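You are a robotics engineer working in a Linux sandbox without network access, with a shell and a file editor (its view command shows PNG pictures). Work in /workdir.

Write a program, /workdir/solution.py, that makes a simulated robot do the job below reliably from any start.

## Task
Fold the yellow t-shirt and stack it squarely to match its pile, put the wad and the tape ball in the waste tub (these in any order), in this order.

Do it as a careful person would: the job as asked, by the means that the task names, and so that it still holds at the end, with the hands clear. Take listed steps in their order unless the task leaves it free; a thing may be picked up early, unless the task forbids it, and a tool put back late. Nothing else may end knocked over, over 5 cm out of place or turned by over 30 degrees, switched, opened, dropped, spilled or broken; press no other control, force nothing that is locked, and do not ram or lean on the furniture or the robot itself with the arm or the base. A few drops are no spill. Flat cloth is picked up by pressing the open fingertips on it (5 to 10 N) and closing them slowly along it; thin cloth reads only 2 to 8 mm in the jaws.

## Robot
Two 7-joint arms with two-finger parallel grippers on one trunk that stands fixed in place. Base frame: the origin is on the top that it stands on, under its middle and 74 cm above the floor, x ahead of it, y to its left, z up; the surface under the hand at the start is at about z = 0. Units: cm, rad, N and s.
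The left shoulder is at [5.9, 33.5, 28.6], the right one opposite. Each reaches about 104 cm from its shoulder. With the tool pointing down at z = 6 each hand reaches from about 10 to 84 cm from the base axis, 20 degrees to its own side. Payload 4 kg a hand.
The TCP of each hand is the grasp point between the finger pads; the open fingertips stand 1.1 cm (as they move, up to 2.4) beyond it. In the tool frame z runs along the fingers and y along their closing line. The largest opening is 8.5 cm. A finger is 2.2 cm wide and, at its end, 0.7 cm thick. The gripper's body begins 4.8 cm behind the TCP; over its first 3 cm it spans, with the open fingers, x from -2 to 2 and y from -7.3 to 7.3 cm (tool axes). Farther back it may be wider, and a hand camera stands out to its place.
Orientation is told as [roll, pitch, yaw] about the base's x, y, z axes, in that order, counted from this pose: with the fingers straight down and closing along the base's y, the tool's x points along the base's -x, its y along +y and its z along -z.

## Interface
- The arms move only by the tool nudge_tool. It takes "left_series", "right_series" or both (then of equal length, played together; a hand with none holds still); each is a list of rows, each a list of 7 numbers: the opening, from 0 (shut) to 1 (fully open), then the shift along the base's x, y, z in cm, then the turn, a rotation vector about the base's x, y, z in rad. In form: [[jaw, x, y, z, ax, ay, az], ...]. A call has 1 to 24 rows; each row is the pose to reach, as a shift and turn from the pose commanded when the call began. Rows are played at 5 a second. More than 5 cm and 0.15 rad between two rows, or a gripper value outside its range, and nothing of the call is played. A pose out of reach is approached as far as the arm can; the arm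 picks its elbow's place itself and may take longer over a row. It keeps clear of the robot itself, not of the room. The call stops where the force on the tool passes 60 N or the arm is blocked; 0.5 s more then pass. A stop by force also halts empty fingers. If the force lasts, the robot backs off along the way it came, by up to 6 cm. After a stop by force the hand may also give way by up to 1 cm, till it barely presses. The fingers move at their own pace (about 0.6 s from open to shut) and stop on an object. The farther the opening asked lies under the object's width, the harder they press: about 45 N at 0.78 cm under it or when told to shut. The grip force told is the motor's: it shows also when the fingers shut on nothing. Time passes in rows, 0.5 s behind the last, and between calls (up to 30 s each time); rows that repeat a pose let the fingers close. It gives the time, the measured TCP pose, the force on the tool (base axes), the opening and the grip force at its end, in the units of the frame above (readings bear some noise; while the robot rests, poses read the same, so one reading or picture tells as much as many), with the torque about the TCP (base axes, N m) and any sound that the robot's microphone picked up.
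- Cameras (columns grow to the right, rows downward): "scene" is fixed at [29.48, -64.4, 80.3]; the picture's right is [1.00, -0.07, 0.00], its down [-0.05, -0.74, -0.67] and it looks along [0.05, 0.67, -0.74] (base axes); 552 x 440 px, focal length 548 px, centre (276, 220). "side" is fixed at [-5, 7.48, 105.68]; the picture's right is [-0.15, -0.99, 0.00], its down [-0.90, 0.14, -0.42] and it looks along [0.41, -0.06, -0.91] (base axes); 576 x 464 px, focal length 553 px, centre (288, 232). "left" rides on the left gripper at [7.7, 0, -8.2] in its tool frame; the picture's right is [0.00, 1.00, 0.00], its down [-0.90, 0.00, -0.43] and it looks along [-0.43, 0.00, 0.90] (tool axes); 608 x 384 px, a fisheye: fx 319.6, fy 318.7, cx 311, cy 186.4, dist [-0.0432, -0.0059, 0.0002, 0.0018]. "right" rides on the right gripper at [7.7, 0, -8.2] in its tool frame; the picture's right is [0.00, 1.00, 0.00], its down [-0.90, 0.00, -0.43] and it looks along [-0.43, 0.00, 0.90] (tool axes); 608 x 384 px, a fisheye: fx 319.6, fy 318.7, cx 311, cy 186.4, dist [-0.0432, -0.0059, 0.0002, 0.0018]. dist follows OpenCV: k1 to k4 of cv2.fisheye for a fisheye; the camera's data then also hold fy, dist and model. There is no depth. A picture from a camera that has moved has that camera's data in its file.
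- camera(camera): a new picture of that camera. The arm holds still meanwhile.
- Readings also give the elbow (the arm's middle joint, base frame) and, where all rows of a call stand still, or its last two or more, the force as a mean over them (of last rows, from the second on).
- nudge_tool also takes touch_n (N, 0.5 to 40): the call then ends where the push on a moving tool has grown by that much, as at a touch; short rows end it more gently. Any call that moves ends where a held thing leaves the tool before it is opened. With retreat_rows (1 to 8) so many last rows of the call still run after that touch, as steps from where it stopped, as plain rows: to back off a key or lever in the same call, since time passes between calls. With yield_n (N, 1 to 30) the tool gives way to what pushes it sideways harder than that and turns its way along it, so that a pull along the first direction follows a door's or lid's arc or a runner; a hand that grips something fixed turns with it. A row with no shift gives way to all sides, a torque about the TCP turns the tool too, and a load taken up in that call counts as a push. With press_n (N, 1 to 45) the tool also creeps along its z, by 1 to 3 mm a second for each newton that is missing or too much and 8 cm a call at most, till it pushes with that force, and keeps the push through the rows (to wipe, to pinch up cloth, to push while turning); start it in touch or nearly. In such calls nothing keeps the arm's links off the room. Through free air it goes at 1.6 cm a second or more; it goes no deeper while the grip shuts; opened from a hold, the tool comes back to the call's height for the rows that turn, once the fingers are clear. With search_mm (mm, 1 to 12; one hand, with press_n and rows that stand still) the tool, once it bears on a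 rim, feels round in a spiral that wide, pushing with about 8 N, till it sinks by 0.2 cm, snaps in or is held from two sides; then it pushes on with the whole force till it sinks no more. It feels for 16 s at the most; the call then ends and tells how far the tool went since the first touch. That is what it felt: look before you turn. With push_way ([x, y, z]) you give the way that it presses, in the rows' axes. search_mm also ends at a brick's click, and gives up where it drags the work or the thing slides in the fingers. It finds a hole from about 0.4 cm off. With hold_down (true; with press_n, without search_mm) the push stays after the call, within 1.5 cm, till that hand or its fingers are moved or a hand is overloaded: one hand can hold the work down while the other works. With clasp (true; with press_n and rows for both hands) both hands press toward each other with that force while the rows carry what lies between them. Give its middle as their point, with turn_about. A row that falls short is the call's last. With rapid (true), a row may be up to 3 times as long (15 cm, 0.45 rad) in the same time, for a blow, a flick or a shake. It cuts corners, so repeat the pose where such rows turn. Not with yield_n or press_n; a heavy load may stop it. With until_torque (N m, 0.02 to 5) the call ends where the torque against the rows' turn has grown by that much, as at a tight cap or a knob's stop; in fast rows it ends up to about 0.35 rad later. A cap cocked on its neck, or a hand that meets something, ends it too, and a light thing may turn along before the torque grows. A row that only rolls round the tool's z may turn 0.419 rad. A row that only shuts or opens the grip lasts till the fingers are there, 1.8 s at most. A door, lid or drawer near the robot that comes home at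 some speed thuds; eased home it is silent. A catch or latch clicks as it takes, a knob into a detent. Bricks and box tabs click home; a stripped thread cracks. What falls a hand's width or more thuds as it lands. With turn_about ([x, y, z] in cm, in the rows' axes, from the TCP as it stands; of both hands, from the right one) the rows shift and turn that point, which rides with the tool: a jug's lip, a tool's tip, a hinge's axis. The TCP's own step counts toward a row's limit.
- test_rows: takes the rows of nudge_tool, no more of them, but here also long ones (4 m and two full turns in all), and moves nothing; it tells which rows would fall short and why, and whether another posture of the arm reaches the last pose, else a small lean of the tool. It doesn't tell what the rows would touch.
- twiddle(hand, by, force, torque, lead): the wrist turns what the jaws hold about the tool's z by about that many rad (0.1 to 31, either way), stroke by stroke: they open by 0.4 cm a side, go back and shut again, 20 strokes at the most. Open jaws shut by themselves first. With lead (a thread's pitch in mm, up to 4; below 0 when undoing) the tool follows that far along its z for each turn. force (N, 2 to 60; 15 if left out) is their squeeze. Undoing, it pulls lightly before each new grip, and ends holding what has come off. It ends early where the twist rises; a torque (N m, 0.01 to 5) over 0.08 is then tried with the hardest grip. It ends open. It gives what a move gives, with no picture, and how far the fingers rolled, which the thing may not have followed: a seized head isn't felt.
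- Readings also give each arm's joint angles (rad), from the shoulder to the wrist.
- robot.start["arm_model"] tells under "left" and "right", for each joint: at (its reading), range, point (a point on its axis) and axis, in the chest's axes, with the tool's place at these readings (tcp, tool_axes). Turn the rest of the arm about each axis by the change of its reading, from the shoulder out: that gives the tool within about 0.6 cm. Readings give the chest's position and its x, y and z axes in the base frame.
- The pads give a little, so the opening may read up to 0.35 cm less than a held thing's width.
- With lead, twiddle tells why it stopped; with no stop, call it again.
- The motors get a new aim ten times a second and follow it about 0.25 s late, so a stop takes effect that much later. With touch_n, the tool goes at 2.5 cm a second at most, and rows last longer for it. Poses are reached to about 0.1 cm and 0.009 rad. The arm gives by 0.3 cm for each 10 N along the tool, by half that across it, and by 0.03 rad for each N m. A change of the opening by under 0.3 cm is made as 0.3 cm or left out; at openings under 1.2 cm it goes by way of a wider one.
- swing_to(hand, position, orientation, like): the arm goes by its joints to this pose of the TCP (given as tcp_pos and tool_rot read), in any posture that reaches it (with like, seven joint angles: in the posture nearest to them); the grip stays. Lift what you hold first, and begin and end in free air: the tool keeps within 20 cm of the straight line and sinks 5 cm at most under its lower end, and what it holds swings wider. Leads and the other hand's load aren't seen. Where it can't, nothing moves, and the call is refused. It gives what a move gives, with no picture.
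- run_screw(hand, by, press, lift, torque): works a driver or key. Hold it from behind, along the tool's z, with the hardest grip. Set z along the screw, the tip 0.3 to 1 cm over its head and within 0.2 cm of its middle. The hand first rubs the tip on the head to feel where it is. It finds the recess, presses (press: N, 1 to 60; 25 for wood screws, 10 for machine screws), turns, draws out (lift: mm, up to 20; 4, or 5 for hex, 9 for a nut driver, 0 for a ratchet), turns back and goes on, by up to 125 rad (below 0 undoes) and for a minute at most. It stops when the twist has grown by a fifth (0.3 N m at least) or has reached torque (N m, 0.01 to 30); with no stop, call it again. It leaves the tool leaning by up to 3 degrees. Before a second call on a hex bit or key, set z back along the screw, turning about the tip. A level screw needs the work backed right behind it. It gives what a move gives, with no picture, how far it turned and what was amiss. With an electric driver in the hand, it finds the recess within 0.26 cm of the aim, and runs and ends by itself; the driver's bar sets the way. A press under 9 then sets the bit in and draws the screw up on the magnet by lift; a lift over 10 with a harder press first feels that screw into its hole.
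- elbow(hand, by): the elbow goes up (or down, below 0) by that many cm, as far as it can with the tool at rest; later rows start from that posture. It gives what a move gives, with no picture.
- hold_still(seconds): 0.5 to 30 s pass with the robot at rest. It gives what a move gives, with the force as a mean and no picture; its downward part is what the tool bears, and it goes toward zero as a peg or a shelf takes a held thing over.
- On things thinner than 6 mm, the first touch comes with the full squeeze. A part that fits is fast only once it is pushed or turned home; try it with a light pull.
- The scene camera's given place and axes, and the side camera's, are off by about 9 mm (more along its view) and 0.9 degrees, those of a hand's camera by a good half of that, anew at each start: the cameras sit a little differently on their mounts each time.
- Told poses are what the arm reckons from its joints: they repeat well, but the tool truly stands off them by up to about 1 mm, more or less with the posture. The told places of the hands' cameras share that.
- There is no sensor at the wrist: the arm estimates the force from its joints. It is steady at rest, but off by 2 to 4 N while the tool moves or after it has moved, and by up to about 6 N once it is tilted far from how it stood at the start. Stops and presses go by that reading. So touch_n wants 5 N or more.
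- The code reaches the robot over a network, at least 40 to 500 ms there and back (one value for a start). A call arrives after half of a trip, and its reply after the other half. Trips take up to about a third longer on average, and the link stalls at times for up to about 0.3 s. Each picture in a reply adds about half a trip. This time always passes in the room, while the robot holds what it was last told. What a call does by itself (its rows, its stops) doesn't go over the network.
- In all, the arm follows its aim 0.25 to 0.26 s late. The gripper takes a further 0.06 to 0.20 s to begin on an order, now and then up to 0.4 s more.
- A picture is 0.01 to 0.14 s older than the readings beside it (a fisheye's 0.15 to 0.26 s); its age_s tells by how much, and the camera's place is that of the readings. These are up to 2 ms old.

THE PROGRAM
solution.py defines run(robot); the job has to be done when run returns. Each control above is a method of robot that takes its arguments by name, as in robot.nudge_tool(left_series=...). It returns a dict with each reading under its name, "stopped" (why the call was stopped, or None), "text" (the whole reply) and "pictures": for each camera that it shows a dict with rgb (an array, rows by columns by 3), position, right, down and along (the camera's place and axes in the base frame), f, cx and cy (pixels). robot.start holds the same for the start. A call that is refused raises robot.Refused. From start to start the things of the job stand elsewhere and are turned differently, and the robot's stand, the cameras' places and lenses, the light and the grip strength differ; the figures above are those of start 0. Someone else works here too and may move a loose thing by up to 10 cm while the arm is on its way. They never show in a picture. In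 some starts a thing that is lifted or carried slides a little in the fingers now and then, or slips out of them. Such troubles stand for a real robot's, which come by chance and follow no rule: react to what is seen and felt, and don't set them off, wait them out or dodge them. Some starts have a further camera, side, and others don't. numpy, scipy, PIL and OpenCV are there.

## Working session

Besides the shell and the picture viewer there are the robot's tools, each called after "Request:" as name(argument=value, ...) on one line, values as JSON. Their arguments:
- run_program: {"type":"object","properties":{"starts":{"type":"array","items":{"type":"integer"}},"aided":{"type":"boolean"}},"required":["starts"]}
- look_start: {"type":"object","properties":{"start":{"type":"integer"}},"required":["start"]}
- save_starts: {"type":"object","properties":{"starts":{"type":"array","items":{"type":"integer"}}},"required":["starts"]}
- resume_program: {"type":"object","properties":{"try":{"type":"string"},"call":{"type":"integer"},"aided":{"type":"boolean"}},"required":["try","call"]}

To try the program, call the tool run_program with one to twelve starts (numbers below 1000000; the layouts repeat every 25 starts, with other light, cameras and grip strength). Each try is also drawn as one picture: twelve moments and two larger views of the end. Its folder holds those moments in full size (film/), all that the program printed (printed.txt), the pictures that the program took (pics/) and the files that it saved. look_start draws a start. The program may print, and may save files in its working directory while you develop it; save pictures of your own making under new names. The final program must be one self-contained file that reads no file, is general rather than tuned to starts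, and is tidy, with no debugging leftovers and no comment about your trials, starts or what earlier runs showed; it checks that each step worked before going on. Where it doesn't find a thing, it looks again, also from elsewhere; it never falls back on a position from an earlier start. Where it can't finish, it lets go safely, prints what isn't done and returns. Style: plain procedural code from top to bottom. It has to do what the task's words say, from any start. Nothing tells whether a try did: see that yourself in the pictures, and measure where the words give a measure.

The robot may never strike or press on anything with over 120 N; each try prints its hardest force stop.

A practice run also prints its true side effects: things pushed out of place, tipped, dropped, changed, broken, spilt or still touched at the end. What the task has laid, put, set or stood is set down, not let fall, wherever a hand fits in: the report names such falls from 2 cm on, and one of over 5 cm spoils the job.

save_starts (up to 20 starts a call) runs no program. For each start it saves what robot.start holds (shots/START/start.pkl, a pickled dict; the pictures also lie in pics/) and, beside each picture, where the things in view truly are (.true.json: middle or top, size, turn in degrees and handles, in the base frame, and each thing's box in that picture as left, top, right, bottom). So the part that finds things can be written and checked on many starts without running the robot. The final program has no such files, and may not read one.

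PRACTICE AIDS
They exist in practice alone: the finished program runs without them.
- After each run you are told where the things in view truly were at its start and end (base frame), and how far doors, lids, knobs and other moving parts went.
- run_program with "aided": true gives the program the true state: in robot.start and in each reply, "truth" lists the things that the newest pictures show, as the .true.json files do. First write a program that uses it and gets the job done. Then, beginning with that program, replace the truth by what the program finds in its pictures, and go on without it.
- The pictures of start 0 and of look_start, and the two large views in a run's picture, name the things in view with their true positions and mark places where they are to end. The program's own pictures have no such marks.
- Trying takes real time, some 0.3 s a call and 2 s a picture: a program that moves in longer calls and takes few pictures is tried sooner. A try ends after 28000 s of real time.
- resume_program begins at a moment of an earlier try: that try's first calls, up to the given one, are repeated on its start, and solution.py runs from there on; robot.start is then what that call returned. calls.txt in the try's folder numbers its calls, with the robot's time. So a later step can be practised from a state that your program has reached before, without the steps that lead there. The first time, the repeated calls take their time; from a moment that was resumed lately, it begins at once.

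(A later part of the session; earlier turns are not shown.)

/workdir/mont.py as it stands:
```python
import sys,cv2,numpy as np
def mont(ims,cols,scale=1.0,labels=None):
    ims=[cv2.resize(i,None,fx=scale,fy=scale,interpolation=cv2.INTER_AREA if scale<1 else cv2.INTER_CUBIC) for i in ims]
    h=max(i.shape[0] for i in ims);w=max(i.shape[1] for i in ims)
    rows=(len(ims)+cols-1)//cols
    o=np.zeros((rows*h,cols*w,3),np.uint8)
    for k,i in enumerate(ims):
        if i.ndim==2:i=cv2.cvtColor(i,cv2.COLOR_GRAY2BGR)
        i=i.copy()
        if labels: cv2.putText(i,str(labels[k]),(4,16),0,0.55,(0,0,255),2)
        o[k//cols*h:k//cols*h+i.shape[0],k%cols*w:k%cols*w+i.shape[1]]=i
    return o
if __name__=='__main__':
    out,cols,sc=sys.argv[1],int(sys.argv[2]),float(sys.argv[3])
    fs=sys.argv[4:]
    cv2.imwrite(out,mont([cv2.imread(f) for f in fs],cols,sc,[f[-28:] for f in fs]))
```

View /workdir/v/a.png

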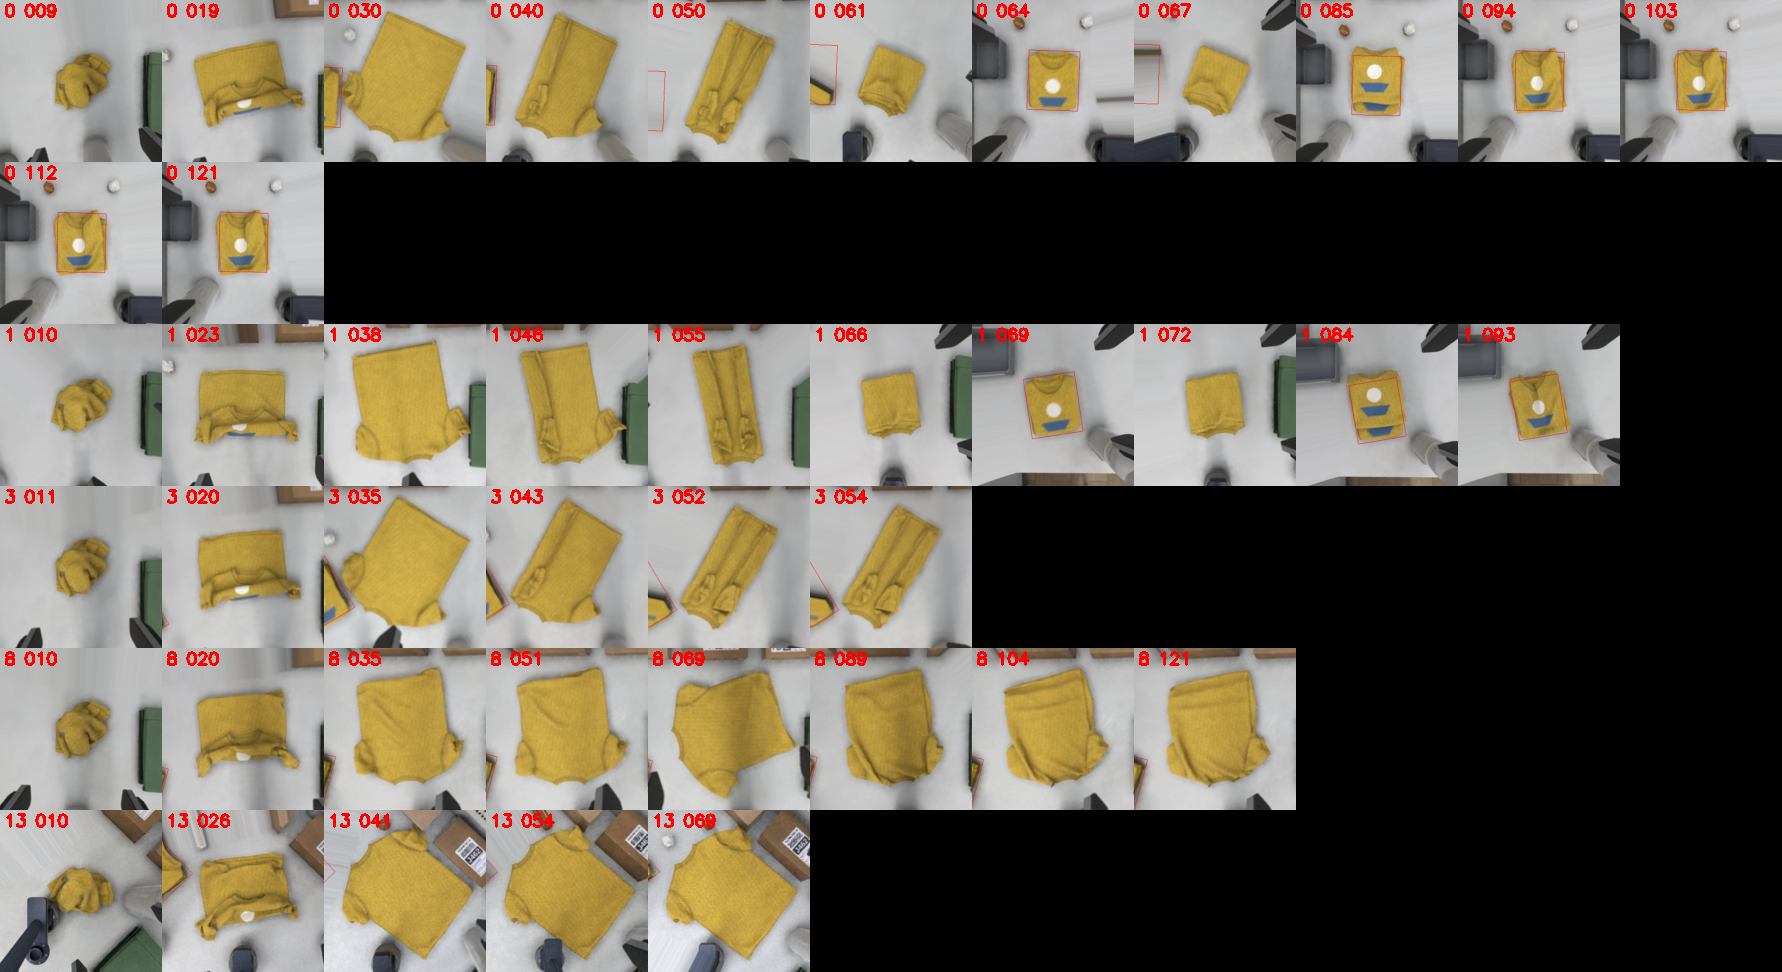

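```bash
cd /workdir && python mont.py v/a.png 5 1 runs/021_start0/c0{61,85,94}.png runs/021_start1/c0{84,93}.png runs/021_start3/c0{35,52}.png runs/021_start8/c0{20,35,69}.png; sed -n '/#20 /,/#69 wall/p' runs/021_start8/log.txt | grep -v 'swing\|elbow\|row 1$' | cut -c1-190 | head -60; tail -12 runs/021_start16/log.txt | head -0; grep '#' runs/021_start16/log.txt | cut -c1-190
```

```text
  cloth #20 rect [ 42.2 -28.1] 7 [29.5 37.6] area 773
find_hem(<(787, 2)>) -> ([ 13.44 -32.59   0.14], 31.98) #20 wall=239
lies_flat([ 13.44 -32.59   0.14], <(787, 2)>) -> False #20 wall=239
best_place(<(10, 2)>, ((1, 28, 44), (42, 28, 1), (42.50, 13, 0, 0.15), -> [ 17.   -32.     0.21] #20 wall=248
    #21 nudge 8 t=75 | [ 53.5 -12.2  16.5] F[1. 1. 0.] w2.96 e[34. 12. 52.] j7 0.6 | [ 57.5 -41.1  16.3] F[-0.  0. -0.] w3.04 e[ 31. -35.  62.] j7 -1.2
    #22 nudge 5 t=78 | [ 53.5 -12.6   3.1] F[0. 0. 2.] w2.96 e[36. 10. 47.] j7 0.5 | [ 57.6 -41.1   3.1] F[-0. -1.  1.] w3.04 e[ 37. -36.  57.] j7 -1.1
    #23 nudge 6 t=86 | [ 53.5 -12.7   2.8] F[-0.  1.  7.] w0.66 e[36. 10. 47.] j7 0.6 | [ 57.6 -41.1   2.6] F[-1. -1.  8.] w0.51 e[ 37. -36.  57.] j7 -1.1
pinch({left,right}) -> True #23 wall=309 [0.66, 0.51]
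    #24 nudge 24 t=92 | [ 15.1 -17.7  47.9] F[1. 1. 1.] w0.39 e[12. 14. 65.] j7 -0.1 | [ 20.8 -45.5  48. ] F[ 1.  0. -0.] w0.47 e[ -6. -32.  69.] j7 -0.9
    #25 nudge 24 t=98 | [52.8 -9.9  4.9] F[-0.  2.  0.] w0.39 e[35. 12. 50.] j7 0.5 | [ 58.5 -37.4   5. ] F[-0. -0.  1.] w0.47 e[ 36. -34.  58.] j7 -1.2
    #26 nudge 2 t=99 | [55.2 -9.5  3. ] F[1. 0. 1.] w0.39 e[37. 11. 48.] j7 0.5 | [ 60.9 -37.    3.1] F[ 0. -0.  0.] w0.47 e[ 38. -33.  56.] j7 -1.2
    #27 nudge 4 t=101 | [55.1 -9.5 13.3] F[-0.  1.  1.] w3.0 e[35. 13. 52.] j7 0.6 | [ 61.  -37.   13.4] F[ 1. -0.  0.] w3.0 e[ 34. -33.  60.] j7 -1.2
carry({left,right}) -> True #27 wall=395
lay_by_hem([ 13.44 -32.59   0.14], 31.98) -> None #27 wall=395
    #28 nudge 1 t=104 | [55.2 -9.6 16.3] F[-0.  0.  0.] w3.0 e[34. 13. 53.] j7 0.6 | [ 61.  -36.9  16.4] F[ 1. -1.  0.] w3.0 e[ 33. -33.  61.] j7 -1.2
    #29 nudge 9 t=108 | [44.1 33.  20.4] F[0. 1. 0.] w3.0 e[18. 33. 69.] j7 0.0 | [ 37.4 -32.7  46.4] F[-1. -0. -0.] w8.5 e[  5. -47.  68.] j7 0.6
    #32 nudge 6 t=118 | [37.1 14.7 49.6] F[1. 3. 2.] w8.46 e[-0. 36. 70.] j7 0.0 | [ 43.4 -39.6  20.4] F[-0.  1.  0.] w8.5 e[ 18. -35.  69.] j7 0.0
    #34 nudge 6 t=123 | [44.  33.1 20.4] F[1. 2. 1.] w8.46 e[18. 33. 69.] j7 0.0 | [ 40.4 -56.1  53.4] F[-0.  1.  1.] w8.5 e[ 10. -41.  70.] j7 1.2
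  cloth #35 rect [ 39.2 -25.4] 12 [40.8 40.6] area 1241
find_hem(<(807, 2)>) -> ([ 17.02 -32.51   0.22], 30.86) #35 wall=419
lies_flat([ 17.02 -32.51   0.22], <(807, 2)>) -> False #35 wall=419
best_place(<(10, 2)>, ((1, 28, 44), (42, 28, 1), (42.50, 13, 0, 0.15), -> [ 17.   -32.     0.21] #35 wall=425
    #36 nudge 8 t=134 | [55.5 -9.6 16.4] F[1. 2. 1.] w3.0 e[35. 13. 52.] j7 0.6 | [ 61.5 -36.8  16.5] F[-0. -0.  0.] w2.96 e[ 39. -15.  48.] j7 -0.6
    #38 nudge 5 t=141 | [55.5 -9.5  3. ] F[1. 1. 1.] w3.04 e[37. 12. 48.] j7 0.5 | [ 61.5 -36.7   3. ] F[0. 1. 0.] w2.96 e[ 38. -35.  55.] j7 -1.2
    #39 nudge 6 t=149 | [55.4 -9.7  2.8] F[-2.  2.  7.] w0.66 e[37. 12. 48.] j7 0.5 | [ 61.6 -36.8   2.6] F[-1. -1.  7.] w0.59 e[ 39. -35.  55.] j7 -1.2
pinch({left,right}) -> True #39 wall=488 [0.66, 0.59]
    #40 nudge 24 t=155 | [ 15.  -17.7  48. ] F[ 2. -0. -0.] w0.55 e[12. 13. 65.] j7 -0.1 | [ 20.8 -45.4  48. ] F[ 1.  1. -0.] w0.55 e[ -5. -30.  69.] j7 -0.8
    #41 nudge 24 t=161 | [52.7 -9.9  5. ] F[-2.  1. -0.] w0.55 e[35. 12. 50.] j7 0.5 | [ 58.4 -37.4   5. ] F[-0.  0.  0.] w0.55 e[ 36. -35.  58.] j7 -1.2
    #42 nudge 2 t=163 | [55.1 -9.3  3. ] F[-0.  0.  2.] w0.55 e[37. 12. 48.] j7 0.5 | [ 60.9 -36.9   2.9] F[-0. -1. -0.] w0.55 e[ 38. -35.  56.] j7 -1.2
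    #43 nudge 4 t=165 | [55.2 -9.6 13.3] F[1. 1. 1.] w2.96 e[35. 13. 52.] j7 0.5 | [ 61.  -37.   13.5] F[ 0.  0. -0.] w3.04 e[ 34. -35.  60.] j7 -1.2
carry({left,right}) -> True #43 wall=564
lay_by_hem([ 17.02 -32.51   0.22], 30.86) -> None #43 wall=564
    #44 nudge 1 t=167 | [55.2 -9.6 16.4] F[-0. -0.  2.] w2.96 e[34. 13. 53.] j7 0.6 | [ 61.  -36.9  16.4] F[1. 0. 0.] w3.04 e[ 33. -34.  61.] j7 -1.2
    #45 nudge 9 t=171 | [44.  33.  20.3] F[0. 0. 0.] w2.96 e[18. 33. 69.] j7 0.0 | [ 37.4 -32.7  46.4] F[1. 1. 1.] w8.46 e[  6. -49.  67.] j7 0.5
    #48 nudge 6 t=181 | [37.1 14.4 49.5] F[2. 2. 4.] w8.46 e[-0. 36. 70.] j7 0.1 | [ 43.4 -39.6  20.4] F[-0. -1.  1.] w8.46 e[ 18. -35.  69.] j7 0.0
    #50 nudge 6 t=186 | [44.  33.  20.3] F[-0.  0.  1.] w8.46 e[18. 33. 69.] j7 0.0 | [ 50.3 -50.1  54.4] F[ 1. -0.  1.] w8.46 e[ 19. -40.  68.] j7 0.9
  cloth #51 rect [ 39.3 -25.4] 11 [41.2 42.1] area 1274
find_hem(<(824, 2)>) -> ([ 38.83 -50.77   1.57], 32.47) #51 wall=587
lies_flat([ 38.83 -50.77   1.57], <(824, 2)>) -> False #51 wall=587
best_place(<(10, 2)>, ((1, 28, 44), (42, 28, 1), (42.50, 13, 0, 0.15), -> [ 17.   -32.     0.21] #51 wall=594
    #52 nudge 9 t=198 | [24.2 -8.2 16.4] F[2. 1. 0.] w2.96 e[16. 16. 66.] j7 -1.2 | [53.7 -8.3 16.4] F[0. 0. 1.] w3.0 e[ 29. -21.  62.] j7 -0.5
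    #53 nudge 5 t=200 | [24.2 -8.3  3.1] F[1. 1. 1.] w2.96 e[19.  8. 60.] j7 -1.2 | [53.8 -8.4  3. ] F[0. 0. 1.] w3.0 e[ 34. -19.  56.] j7 -0.4
    #54 nudge 6 t=208 | [24.3 -8.5  2.6] F[ 0. -0.  7.] w0.2 e[19.  8. 60.] j7 -1.2 | [53.9 -8.4  2.8] F[-0. -1.  6.] w0.55 e[ 34. -18.  56.] j7 -0.4
pinch({left,right}) -> True #54 wall=662 [0.2, 0.55]
    #55 nudge 24 t=215 | [ 16.4 -19.5  48. ] F[-0.  0.  1.] w0.2 e[12. 12. 65.] j7 -0.6 | [ 34.1 -40.   47.9] F[ 1. -0.  0.] w0.27 e[  4. -34.  71.] j7 -0.6
    #56 nudge 24 t=221 | [ 43.2 -11.9  14.5] F[ 0. -0.  1.] w0.16 e[29. 13. 58.] j7 0.3 | [ 48.9 -39.5  14.4] F[ 0.  1. -0.] w0.23 e[ 26. -34.  66.] j7 -1.1
    #57 nudge 8 t=224 | [55.1 -9.3  3. ] F[0. 2. 1.] w0.16 e[37. 12. 48.] j7 0.5 | [ 60.8 -36.9   3. ] F[0. 1. 1.] w0.27 e[ 38. -33.  56.] j7 -1.1
    #58 nudge 4 t=227 | [55.2 -9.6 13.4] F[-1.  1. -1.] w2.96 e[35. 13. 52.] j7 0.5 | [ 61.  -37.   13.3] F[-0.  1.  0.] w2.96 e[ 34. -32.  60.] j7 -1.2
carry({left,right}) -> True #58 wall=752
lay_by_hem([ 38.83 -50.77   1.57], 32.47) -> None #58 wall=752
    #59 nudge 1 t=228 | [55.1 -9.6 16.4] F[1. 1. 2.] w2.96 e[34. 14. 53.] j7 0.6 | [ 61.  -37.   16.4] F[ 1. -0.  1.] w2.96 e[ 33. -32.  61.] j7 -1.2
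    #60 nudge 9 t=232 | [44.1 33.  20.3] F[1. 0. 1.] w2.96 e[18. 33. 69.] j7 0.0 | [ 37.4 -32.6  46.5] F[ 0.  1. -0.] w8.5 e[  5. -47.  68.] j7 0.6
    #63 nudge 6 t=243 | [44.  33.  20.4] F[0. 0. 1.] w2.96 e[18. 33. 69.] j7 0.0 | [53.2 -2.5 50.5] F[-0.  2. -1.] w8.5 e[ 27. -26.  65.] j7 1.7
    #66 nudge 9 t=252 | [44.  33.  20.4] F[1. 0. 1.] w2.96 e[18. 33. 69.] j7 0.0 | [ 31.7 -37.1  54. ] F[ 0. -0.  0.] w8.5 e[ -2. -33.  70.] j7 -0.0
    #68 nudge 4 t=257 | [44.  33.  20.5] F[1. 1. 2.] w2.96 e[18. 33. 69.] j7 0.0 | [ 51.9 -24.9  58.5] F[0. 1. 0.] w8.5 e[ 19. -32.  69.] j7 -0.0
  cloth #69 rect [ 40.  -28.7] 21 [44.3 41.9] area 1319
find_hem(<(817, 2)>) -> ([32.19 -7.49 -1.19], 29.10) #69 wall=785
    #1 nudge 5 t=2 | [42.2 14.4 42.4] F[-0. -1. -2.] w8.53 e[15. 30. 70.] j7 1.7 | [ 42.3 -16.7  42.4] F[-1. -0.  0.] w8.53 e[ 16. -36.  69.] j7 1.5
    #2 swing 0 t=4 | [ 42.3 -16.7  42.3] F[-1. -0.  0.] w8.53 e[ 15. -32.  70.] j7 1.7
    #5 nudge 6 t=7 | [42.5 18.  42.3] F[-0.  2. -2.] w8.53 e[ 7. 33. 71.] j7 0.0 | [ 42.5 -20.4  42.3] F[-1.  1.  0.] w8.53 e[  6. -34.  71.] j7 0.0
take_stock(<6>) -> True #7 wall=39
> spread_shirt at #7
    #8 nudge 2 t=22 | [42.2 20.7 40.4] F[-1.  2. -2.] w8.53 e[-4. 37. 69.] j7 -0.5 | [ 41.1 -22.2  41.3] F[-0.  0.  1.] w8.53 e[ -5. -38.  69.] j7 0.3
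    #9 elbow 0 t=22 | [42.2 20.7 40.4] F[-1.  2. -2.] w8.53 e[-4. 37. 69.] j7 -0.5
    #10 elbow 0 t=23 | [ 41.1 -22.2  41.3] F[-0.  1.  2.] w8.53 e[ -5. -38.  69.] j7 0.3
```

View /workdir/v/a.png

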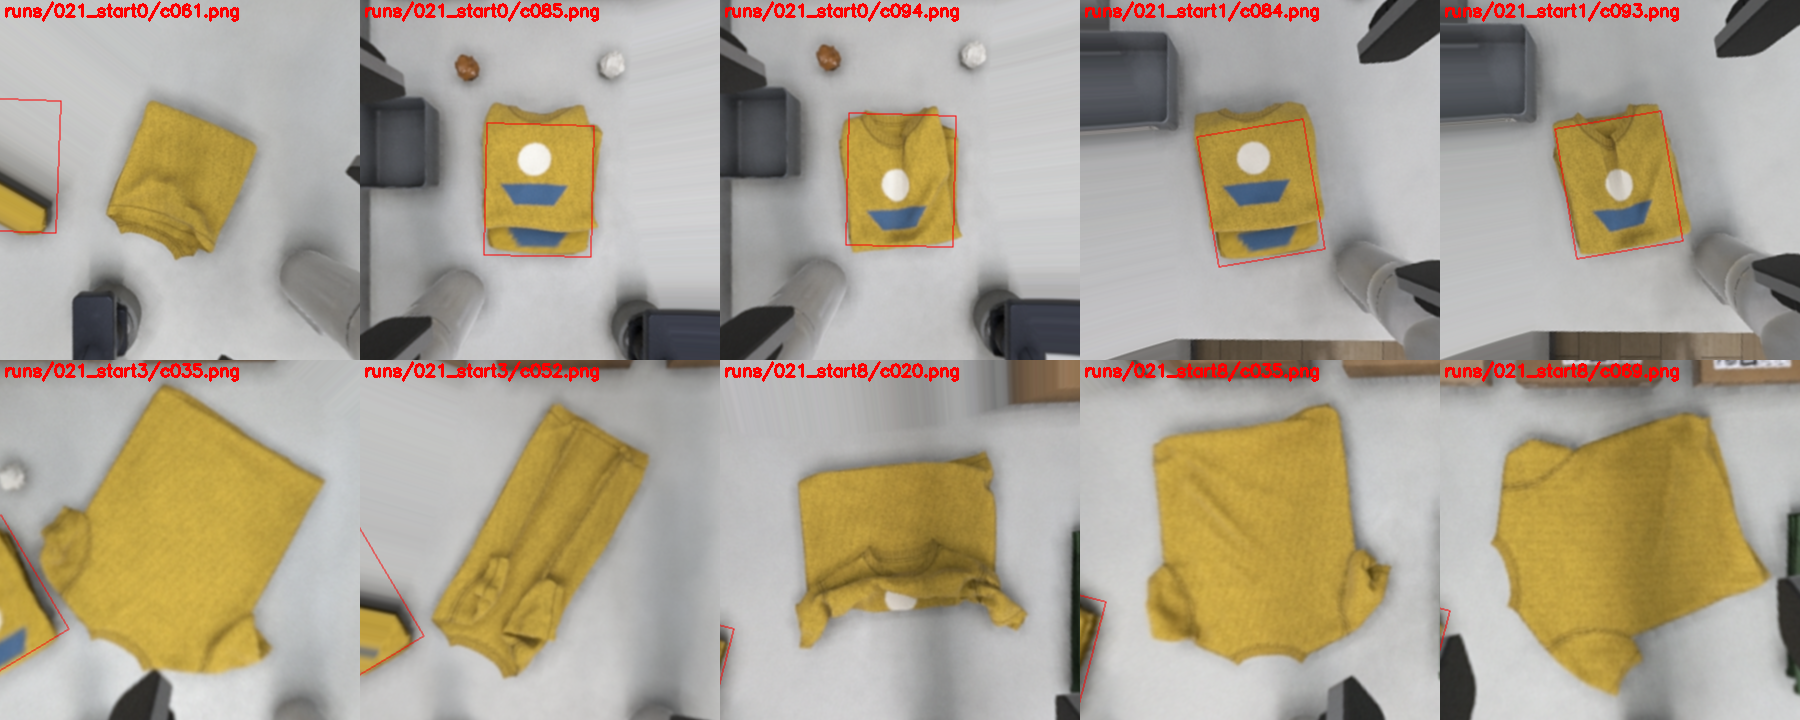

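```bash
cd /workdir && wc -l p1.py p2.py p3.py p4.py && cat p1.py
```

```text
  411 p1.py
  187 p2.py
  214 p3.py
  358 p4.py
 1170 total
"""Fold the yellow t-shirt, stack it on its pile, then put the wad and the tape ball in the tub.

The shirt is lifted by its cuffs, laid out, lifted again by its hem and laid face down. Its
sides are folded in and its hem is folded up. The packet is then turned over onto the pile and
drawn square. Everything is found in the pictures of the hand cameras. Lengths are in cm.

A hand's pose is [x, y, z, yaw, lean_x, lean_y, jaw]: the place of its fingertips, its turn about
the vertical, the angle by which the fingers point away from straight down, and their opening.
A frame is [x, y, heading]; a point of the shirt is (from the collar down, to the left).
"""
import itertools

import cv2
import numpy as np
from scipy import ndimage
from scipy.optimize import least_squares
from scipy.spatial.distance import cdist
from scipy.spatial.transform import Rotation

HANDS = ("left", "right")
OTHER = {"left": "right", "right": "left"}
SIDE = {"left": 1, "right": -1}
QUARTER = np.pi / 2
UP = np.array([0.0, 0.0, 1.0])
FINGERS_DOWN = np.diag([-1.0, 1.0, -1.0])
UPPER_ARM, FOREARM, HAND, FINGERTIP = 42.1, 31.4, 33.4, 2.4
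CAMERA = np.array([7.7, 0.0, -10.6])

# Balls [x, y, z, radius] that enclose the hand (tool axes, from the fingertips) and the mast.
HAND_BALLS = np.array([[0, 0, -2, 1.5], [0, 4.5, -8, 2.4], [0, -4.5, -8, 2.4], [7.7, 0, -12, 3],
                       [-4.5, 0, -15, 2.5], [0, 0, -14, 4.5], [0, 0, -20, 4.8], [0, 0, -27, 4.8]])
MAST_BALLS = np.vstack([[0, 0, 5, 5], np.linspace([0.5, 0, 10, 3], [-16, 0, 74, 3], 12)])

# Pictures are flattened onto this grid of the bench top.
PER_CM = 6
CORNER = np.array([-20.0, -70.0])
GRID = CORNER + np.dstack(np.meshgrid(np.arange(110 * PER_CM), np.arange(160 * PER_CM))) / PER_CM

# The things of the job.
SHIRT_LENGTH, SHIRT_WIDTH, CUFF_SPAN = 43.5, 31.5, 46.0
SLEEVE_LEVEL, PATCH_LEVEL = 10.0, 17.4
TUB_SIZE, TUB_HEIGHT = np.array([15.0, 12.0]), 6.0
PILE_HEIGHT = 4.2
LITTER = ("wad", "tape ball")
LITTER_RADIUS = 2.2

state = {}


# ---------------------------------------------------------------------------- geometry

def unit(angle):
    return np.array([np.cos(angle), np.sin(angle)])


def heading(vector):
    return np.arctan2(vector[1], vector[0])


def wrap(angle):
    return (angle + np.pi) % (2 * np.pi) - np.pi


def norm(vectors):
    return np.linalg.norm(vectors, axis=-1)


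def rotation(vector):
    return cv2.Rodrigues(np.array(vector, float))[0]


def rotation_vector(matrix):
    return Rotation.from_matrix(matrix).as_rotvec()


def frame_axes(frame):
    return np.array([unit(frame[2]), unit(frame[2] + QUARTER)])


def on_bench(frame, points):
    return frame[:2] + np.asarray(points, float) @ frame_axes(frame)


def in_frame(frame, points):
    return (np.asarray(points) - frame[:2]) @ frame_axes(frame).T


def at_height(points, z):
    return np.concatenate([points, np.full((*np.shape(points)[:-1], 1), float(z))], -1)


def rectangle(points, about):
    """Frame and size of the smallest rectangle round the points, headed nearest to `about`."""
    centre, size, angle = cv2.minAreaRect(np.float32(points))
    quarters = round(wrap(about - np.radians(angle)) / QUARTER)
    turn = about + wrap(np.radians(angle) + quarters * QUARTER - about)
    return np.array([*centre, turn]), np.array(size[::-1] if quarters % 2 else size)


def box(frame, size):
    return on_bench(frame, np.array([[1, 1], [-1, 1], [-1, -1], [1, -1]]) * size / 2)


def require(condition, trouble):
    if not condition:
        raise RuntimeError(trouble)


# ---------------------------------------------------------------------------- arm model

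def pose(xy=np.nan, z=np.nan, yaw=np.nan, lean=np.nan, jaw=np.nan):
    """A pose to go to; what is left out stays as it is."""
    return np.array([*np.broadcast_to(xy, 2), z, yaw, *np.broadcast_to(lean, 2), jaw], float)


def tool_axes(q):
    """Columns: toward the hand's camera, along the closing line, along the fingers."""
    return rotation([q[5], -q[4], 0]) @ rotation(q[3] * UP) @ FINGERS_DOWN


def shoulder(hand):
    return state["shoulder"][hand]


def easy_yaw(hand, xy, yaw=None):
    """The middle of the wrist's range at a place, or the turn equal to yaw that is nearest to it."""
    middle = heading(xy - shoulder(hand)[:2]) + SIDE[hand] * np.pi
    return middle if yaw is None else middle + wrap(yaw - middle)


def elbow_and_wrist(hand, q, axes):
    """Where they are in a pose, with the elbow up."""
    wrist = q[:3] - HAND * axes[:, 2]
    span = norm(wrist - shoulder(hand))
    out = (wrist - shoulder(hand)) / span
    above = (UP - out[2] * out) / max(norm(out[:2]), 1e-6)
    cosine = min((span ** 2 + UPPER_ARM ** 2 - FOREARM ** 2) / (2 * span * UPPER_ARM), 1)
    return shoulder(hand) + UPPER_ARM * (cosine * out + np.sqrt(1 - cosine ** 2) * above), wrist


def upright_joints(hand, q):
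    """The joint angles that give a pose with the elbow up."""
    axes = tool_axes(q)
    elbow, wrist = elbow_and_wrist(hand, q, axes)
    azimuth = heading(wrist - shoulder(hand))
    upper, fore = (np.arctan2(link[:2] @ unit(azimuth), link[2])
                   for link in (elbow - shoulder(hand), wrist - elbow))
    forearm = Rotation.from_euler("ZY", [azimuth, fore]).as_matrix()
    twist, bend, roll = Rotation.from_matrix(forearm.T @ axes).as_euler("ZYZ")
    side = SIDE[hand]
    return np.array([-side * azimuth, upper, 0, wrap(fore - upper), side * twist, bend,
                     wrap(np.pi + side * roll)])


def chain(hand, joints):
    """Points and directions of the joints' axes, the TCP and the tool's axes at given angles."""
    model = state["robot"].start["arm_model"][hand]
    turn, shift, points, directions = np.eye(3), state["chest"], [], []
    for point, axis, change in zip(model["point"], model["axis"], joints - np.array(model["at"])):
        points.append(shift + turn @ point)
        directions.append(turn @ axis)
        turn = turn @ rotation(change * np.array(axis))
        shift = points[-1] - turn @ point
    return (np.array(points), np.array(directions), shift + turn @ model["tcp"],
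            turn @ np.transpose(model["tool_axes"]))


def follow(hand, joints, q):
    """The joint angles that the arm comes to by its least motion to a nearby pose."""
    axes, free = tool_axes(q), True
    low, high = np.transpose(state["robot"].start["arm_model"][hand]["range"])
    for share in (0.5, 1, 1, 1):
        points, directions, tcp, now = chain(hand, joints)
        jacobian = np.hstack([np.cross(directions, tcp - points) / 100, directions]).T * free
        error = np.r_[(q[:3] - FINGERTIP * axes[:, 2] - tcp) / 100, rotation_vector(axes @ now.T)]
        joints = np.clip(joints + share * np.linalg.pinv(jacobian, 0.005) @ error, low, high)
        free = (joints > low) & (joints < high)
    return joints


def arm_balls(hand, q, elbow=None):
    """Balls round the hand (8), the forearm (5), the upper arm (5) and the arm's post (4)."""
    axes = tool_axes(q)
    upright, wrist = elbow_and_wrist(hand, q, axes)
    joints = np.array([wrist, upright if elbow is None else elbow, shoulder(hand),
                       shoulder(hand) * [1, 1, 0]])
    stations = np.r_[0:2:0.2, 2, 2.3, 2.6, 2.9]
    links = np.maximum(1 - abs(stations[:, None] - np.arange(4)), 0) @ joints
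    return np.vstack([np.c_[q[:3] + HAND_BALLS[:, :3] @ axes.T, HAND_BALLS[:, 3]],
                      at_height(links, 5.2)])


def overlap(balls, others):
    """How deep each ball comes into the nearest of the others."""
    return (balls[:, 3:] + others[:, 3] - cdist(balls[:, :3], others[:, :3])).max(1)


def beyond_walls(balls):
    return (balls[:, :2] @ state["walls"][:, :2].T - state["walls"][:, 2]).max(1) + balls[:, 3]


def strain(poses, hands):
    """By how much the poses pass the joints' ranges or come too near the robot and the walls."""
    balls = {hand: arm_balls(hand, poses[hand]) for hand in HANDS}
    excess = []
    for hand in hands:
        q, own = poses[hand], balls[hand]
        wrist, elbow = own[8, :3], own[13, :3]
        span = norm(wrist - shoulder(hand))
        forearm = (wrist - elbow) @ tool_axes(q)
        bend = np.arctan2(norm(forearm[:2]), forearm[2])
        rough = q[3] - easy_yaw(hand, wrist[:2])
        roll = rough + wrap(heading(forearm) - rough)
        excess += [[26 - span, span - 71, 30 * (bend - 1.93), 20 * (0.3 - bend),
                    15 * (abs(roll) - 2.98), 16 - norm((wrist - shoulder(hand))[:2])],
                   overlap(own[:17], np.vstack([balls[OTHER[hand]], MAST_BALLS])) + 2.5,
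                   overlap(own[:8], own[15:]) + 2, beyond_walls(own) + 1.5,
                   beyond_walls(own[13:14]) + 4.5, own[1:8, 3] + 1.5 - own[1:8, 2]]
    return np.maximum(np.concatenate(excess), 0)


def ease(wanted, start=None, others=None):
    """Lean and turn the hands as little as makes their poses reachable; also gives the cost."""
    hands = list(wanted)

    def changed(x):
        return {h: wanted[h] + np.r_[0, 0, 0, d, 0] for h, d in zip(hands, x.reshape(-1, 3))}

    def residuals(x):
        poses = changed(x)
        # Near the bench it matters most that the two fingertips keep their heights.
        tilts = [np.interp(wanted[h][2], [2, 14], [12, 2])
                 * (tool_axes(poses[h])[2, 1] - tool_axes(wanted[h])[2, 1]) for h in hands]
        return np.r_[x * np.tile([3.5, 2.5, 2.5], len(hands)), tilts,
                     strain({**(others or state["pose"]), **poses}, hands)]

    def solved(guess):
        x = np.ravel(guess)
        fit = least_squares(lambda change: residuals(x + change), 0 * x, x_scale=0.2, ftol=1e-3, max_nfev=25)
        return changed(x + fit.x), fit.cost

    fits = [solved([np.zeros(3) if start is None else start[hand] for hand in hands])]
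    if start is None and fits[0][1] > 1.5:
        fits += [solved([np.r_[0, 0.5 * unit(angle)]] * len(hands)) for angle in np.arange(4) * QUARTER]
    return min(fits, key=lambda fit: fit[1])


def effort(ways, others=None):
    """How awkward it is for the hands to take the poses of their ways."""
    return sum(ease(dict(zip(ways, poses)), others=others)[1] for poses in zip(*ways.values()))


def joined(stations, period=np.pi):
    """Each hand's way through the stations, turned by as many periods as suits its wrist."""
    ways = {hand: np.array([poses[hand] for poses in stations]) for hand in stations[0]}
    for hand, way in ways.items():
        way[:, 3] = np.unwrap(way[:, 3])
        lacking = [easy_yaw(hand, q[:2]) - q[3] for q in way]
        way[:, 3] += period * round((max(lacking) + min(lacking)) / 2 / period)
    return ways


def abreast(frame, along, spacing, z, lean=0.0):
    """Shut hands on either side of the frame's axis; a spacing below 0 swaps their sides."""
    poses = {}
    for hand in HANDS:
        inward = frame[2] - np.sign(SIDE[hand] * spacing) * QUARTER
        place = on_bench(frame, [along, SIDE[hand] * spacing / 2])
        poses[hand] = pose(place, z, inward, lean * unit(inward), 0)
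    return poses


# ---------------------------------------------------------------------------- moving

def read(hand, name):
    return np.array(state["reading"][f"{hand}_{name}"], float)


def measured_pose(hand, about):
    """The pose as read, with the jaw and the whole turns of a pose that it is close to."""
    turn = Rotation.from_euler("xyz", read(hand, "tool_rot")).as_matrix()
    fingers = -turn[:, 2]
    lean = unit(heading(fingers)) * np.arccos(min(-fingers[2], 1))
    yaw = heading((rotation([-lean[1], lean[0], 0]) @ turn)[:, 0])
    return np.r_[read(hand, "tcp_pos") + FINGERTIP * fingers, about[3] + wrap(yaw - about[3]), lean, about[6]]


def raise_elbow(hand):
    """Undo the elbow's sideways drift, with the tool staying where it is."""
    robot, now = state["robot"], read(hand, "joint angles")
    if abs(now[2]) < 0.3:
        return
    upright = np.clip(now + wrap(upright_joints(hand, state["pose"][hand]) - now), -3, 3)
    try:
        state["reading"] = robot.swing_to(
            hand=hand, position=read(hand, "tcp_pos").tolist(),
            orientation=read(hand, "tool_rot").tolist(), like=upright.tolist())
    except robot.Refused:
        state["reading"] = robot.elbow(hand=hand, by=30)


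def safe_rows(hand, poses):
    """How many of the poses can be played before the elbow drifts too far, or into a wall."""
    joints = read(hand, "joint angles")
    drift = max(abs(joints[2]) + 0.3, 0.9)
    depth = max(beyond_walls(at_height(read(hand, "elbow")[None], 6))[0] + 0.3, 0)
    for count, q in enumerate(poses):
        joints = follow(hand, joints, q)
        elbow = at_height(chain(hand, joints)[0][3:4], 6)
        if beyond_walls(elbow)[0] > depth or (abs(joints[2]) > drift and q[2] > 8 and count):
            return count
    return len(poses)


def row(start, q):
    before, after = tool_axes(start), tool_axes(q)
    shift = q[:3] - start[:3] - FINGERTIP * (after - before)[:, 2]
    return np.r_[np.clip(q[6] / 8.5, 0, 1), shift, rotation_vector(after @ before.T)]


def play(steps, **options):
    """Send the poses in as few calls as may be; tells whether the last one was reached."""
    hands, start = list(steps[0]), dict(state["pose"])
    while steps:
        batch = list(itertools.takewhile(
            lambda step: all(norm((step[h] - start[h])[3:6]) < 2.5 for h in hands), steps[:24]))
        for hand in hands:
            poses = [step[hand] for step in batch]
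            if safe_rows(hand, poses) < len(poses) and state["pose"][hand][2] > 6:
                raise_elbow(hand)
            if safe_rows(hand, poses) < min(len(poses), 2):
                state["reading"] = state["robot"].elbow(hand=hand, by=30)
            batch = batch[:safe_rows(hand, poses)]
        require(batch, "an elbow has no room by the wall")
        series = {f"{h}_series": [row(start[h], step[h]).tolist() for step in batch] for h in hands}
        state["reading"] = state["robot"].nudge_tool(**series, **options)
        start, steps = batch[-1], steps[len(batch):]
        reached = {hand: measured_pose(hand, start[hand]) for hand in hands}
        state["pose"].update(reached)
        if state["reading"]["stopped"] or any(norm((reached[h] - start[h])[:3]) > 1.5 for h in hands):
            state["wanted"].update(reached)
            return False
    return True


def move(ways, step=4.5, turn=0.13, **options):
    """Take the hands together through their lists of poses, by at most `step` cm a row."""
    hands = list(ways)
    wanted = {hand: state["wanted"][hand] for hand in hands}
    steps = [{hand: state["pose"][hand] for hand in hands}]
    eased_by = {h: np.clip(steps[0][h] - wanted[h], -1.4, 1.4)[3:6] for h in hands}
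    for goals in zip(*ways.values()):
        goal = {h: np.where(np.isnan(q), wanted[h], q) for h, q in zip(hands, goals)}
        change = {h: goal[h] - wanted[h] for h in hands}
        knots = max(max(norm(d[:3]) / step, norm(d[3:6]) / turn) for d in change.values()) / 1.9
        for share in np.linspace(0, 1, int(knots) + 2)[1:]:
            knot = {h: wanted[h] + share * change[h] for h in hands}
            eased, last = ease(knot, eased_by)[0], steps[-1]
            eased_by = {h: (eased[h] - knot[h])[3:6] for h in hands}
            jumps = [row(last[h], eased[h]) for h in hands]
            rows = max(max(norm(jump[1:4]) / step, norm(jump[4:]) / turn) for jump in jumps)
            steps += [{h: last[h] + part * (eased[h] - last[h]) for h in hands}
                      for part in np.linspace(0, 1, int(rows) + 2)[1:]]
        wanted = goal
    state["wanted"].update(wanted)
    return play(steps[1:], **options)


def swing(starts, ends):
    """Poses that take each hand round its own arm's base from one pose to another."""
    spans = {}
    for hand in HANDS:
        spans[hand] = []
        for q in (starts[hand], ends[hand]):
            frame = np.r_[shoulder(hand)[:2], heading(arm_balls(hand, q)[8, :3] - shoulder(hand))]
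            spans[hand].append(np.r_[in_frame(frame, q[:2]), q[2:4], frame_axes(frame) @ q[4:6], q[6], frame])
    count = max(max(norm(d[:3]) / 6.5, norm(d[3:6]) / 0.28) for d in (ends[h] - starts[h] for h in HANDS))
    ways = [[pose(on_bench(x[7:], x[:2]), x[2], x[3], x[4:6] @ frame_axes(x[7:]), x[6])
             for x in np.linspace(*spans[hand], int(count) + 2)[1:]] for hand in HANDS]
    return [dict(zip(HANDS, poses)) for poses in zip(*ways)]


def resting_pose(hand, azimuth):
    xy = shoulder(hand)[:2] + 38 * unit(azimuth)
    return pose(xy, 18, easy_yaw(hand, xy), 0, state["pose"][hand][6])


def travel(goals):
    """Bring the hands to their poses, above the things on the bench and clear of each other."""
    for _ in range(3):
        low = [hand for hand in HANDS if state["pose"][hand][2] < 13]
        if low:
            move({hand: [pose(z=14)] for hand in low})
        ends = {**state["pose"], **ease(goals)[0]}
        routes = [[ends]]
        for hand in HANDS:
            home = {hand: resting_pose(hand, 0)}
            routes += [[{**state["pose"], hand: ends[hand]}, ends],
                       [{**state["pose"], **home}, {**ends, **home}, ends]]
        routes = [[poses for leg in zip([state["pose"]] + route, route) for poses in swing(*leg)]
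                  for route in routes]
        route = min(routes, key=lambda route: sum(0.3 + (strain(poses, HANDS) ** 2).sum() for poses in route))
        state["wanted"].update(state["pose"])
        arrived = move({h: [poses[h] for poses in route] for h in HANDS}, step=7.5, turn=0.33, rapid=True)
        for hand in goals:
            raise_elbow(hand)
        if arrived:
            state["wanted"].update(goals)
            return
    require(False, "a hand cannot get to its place")
```

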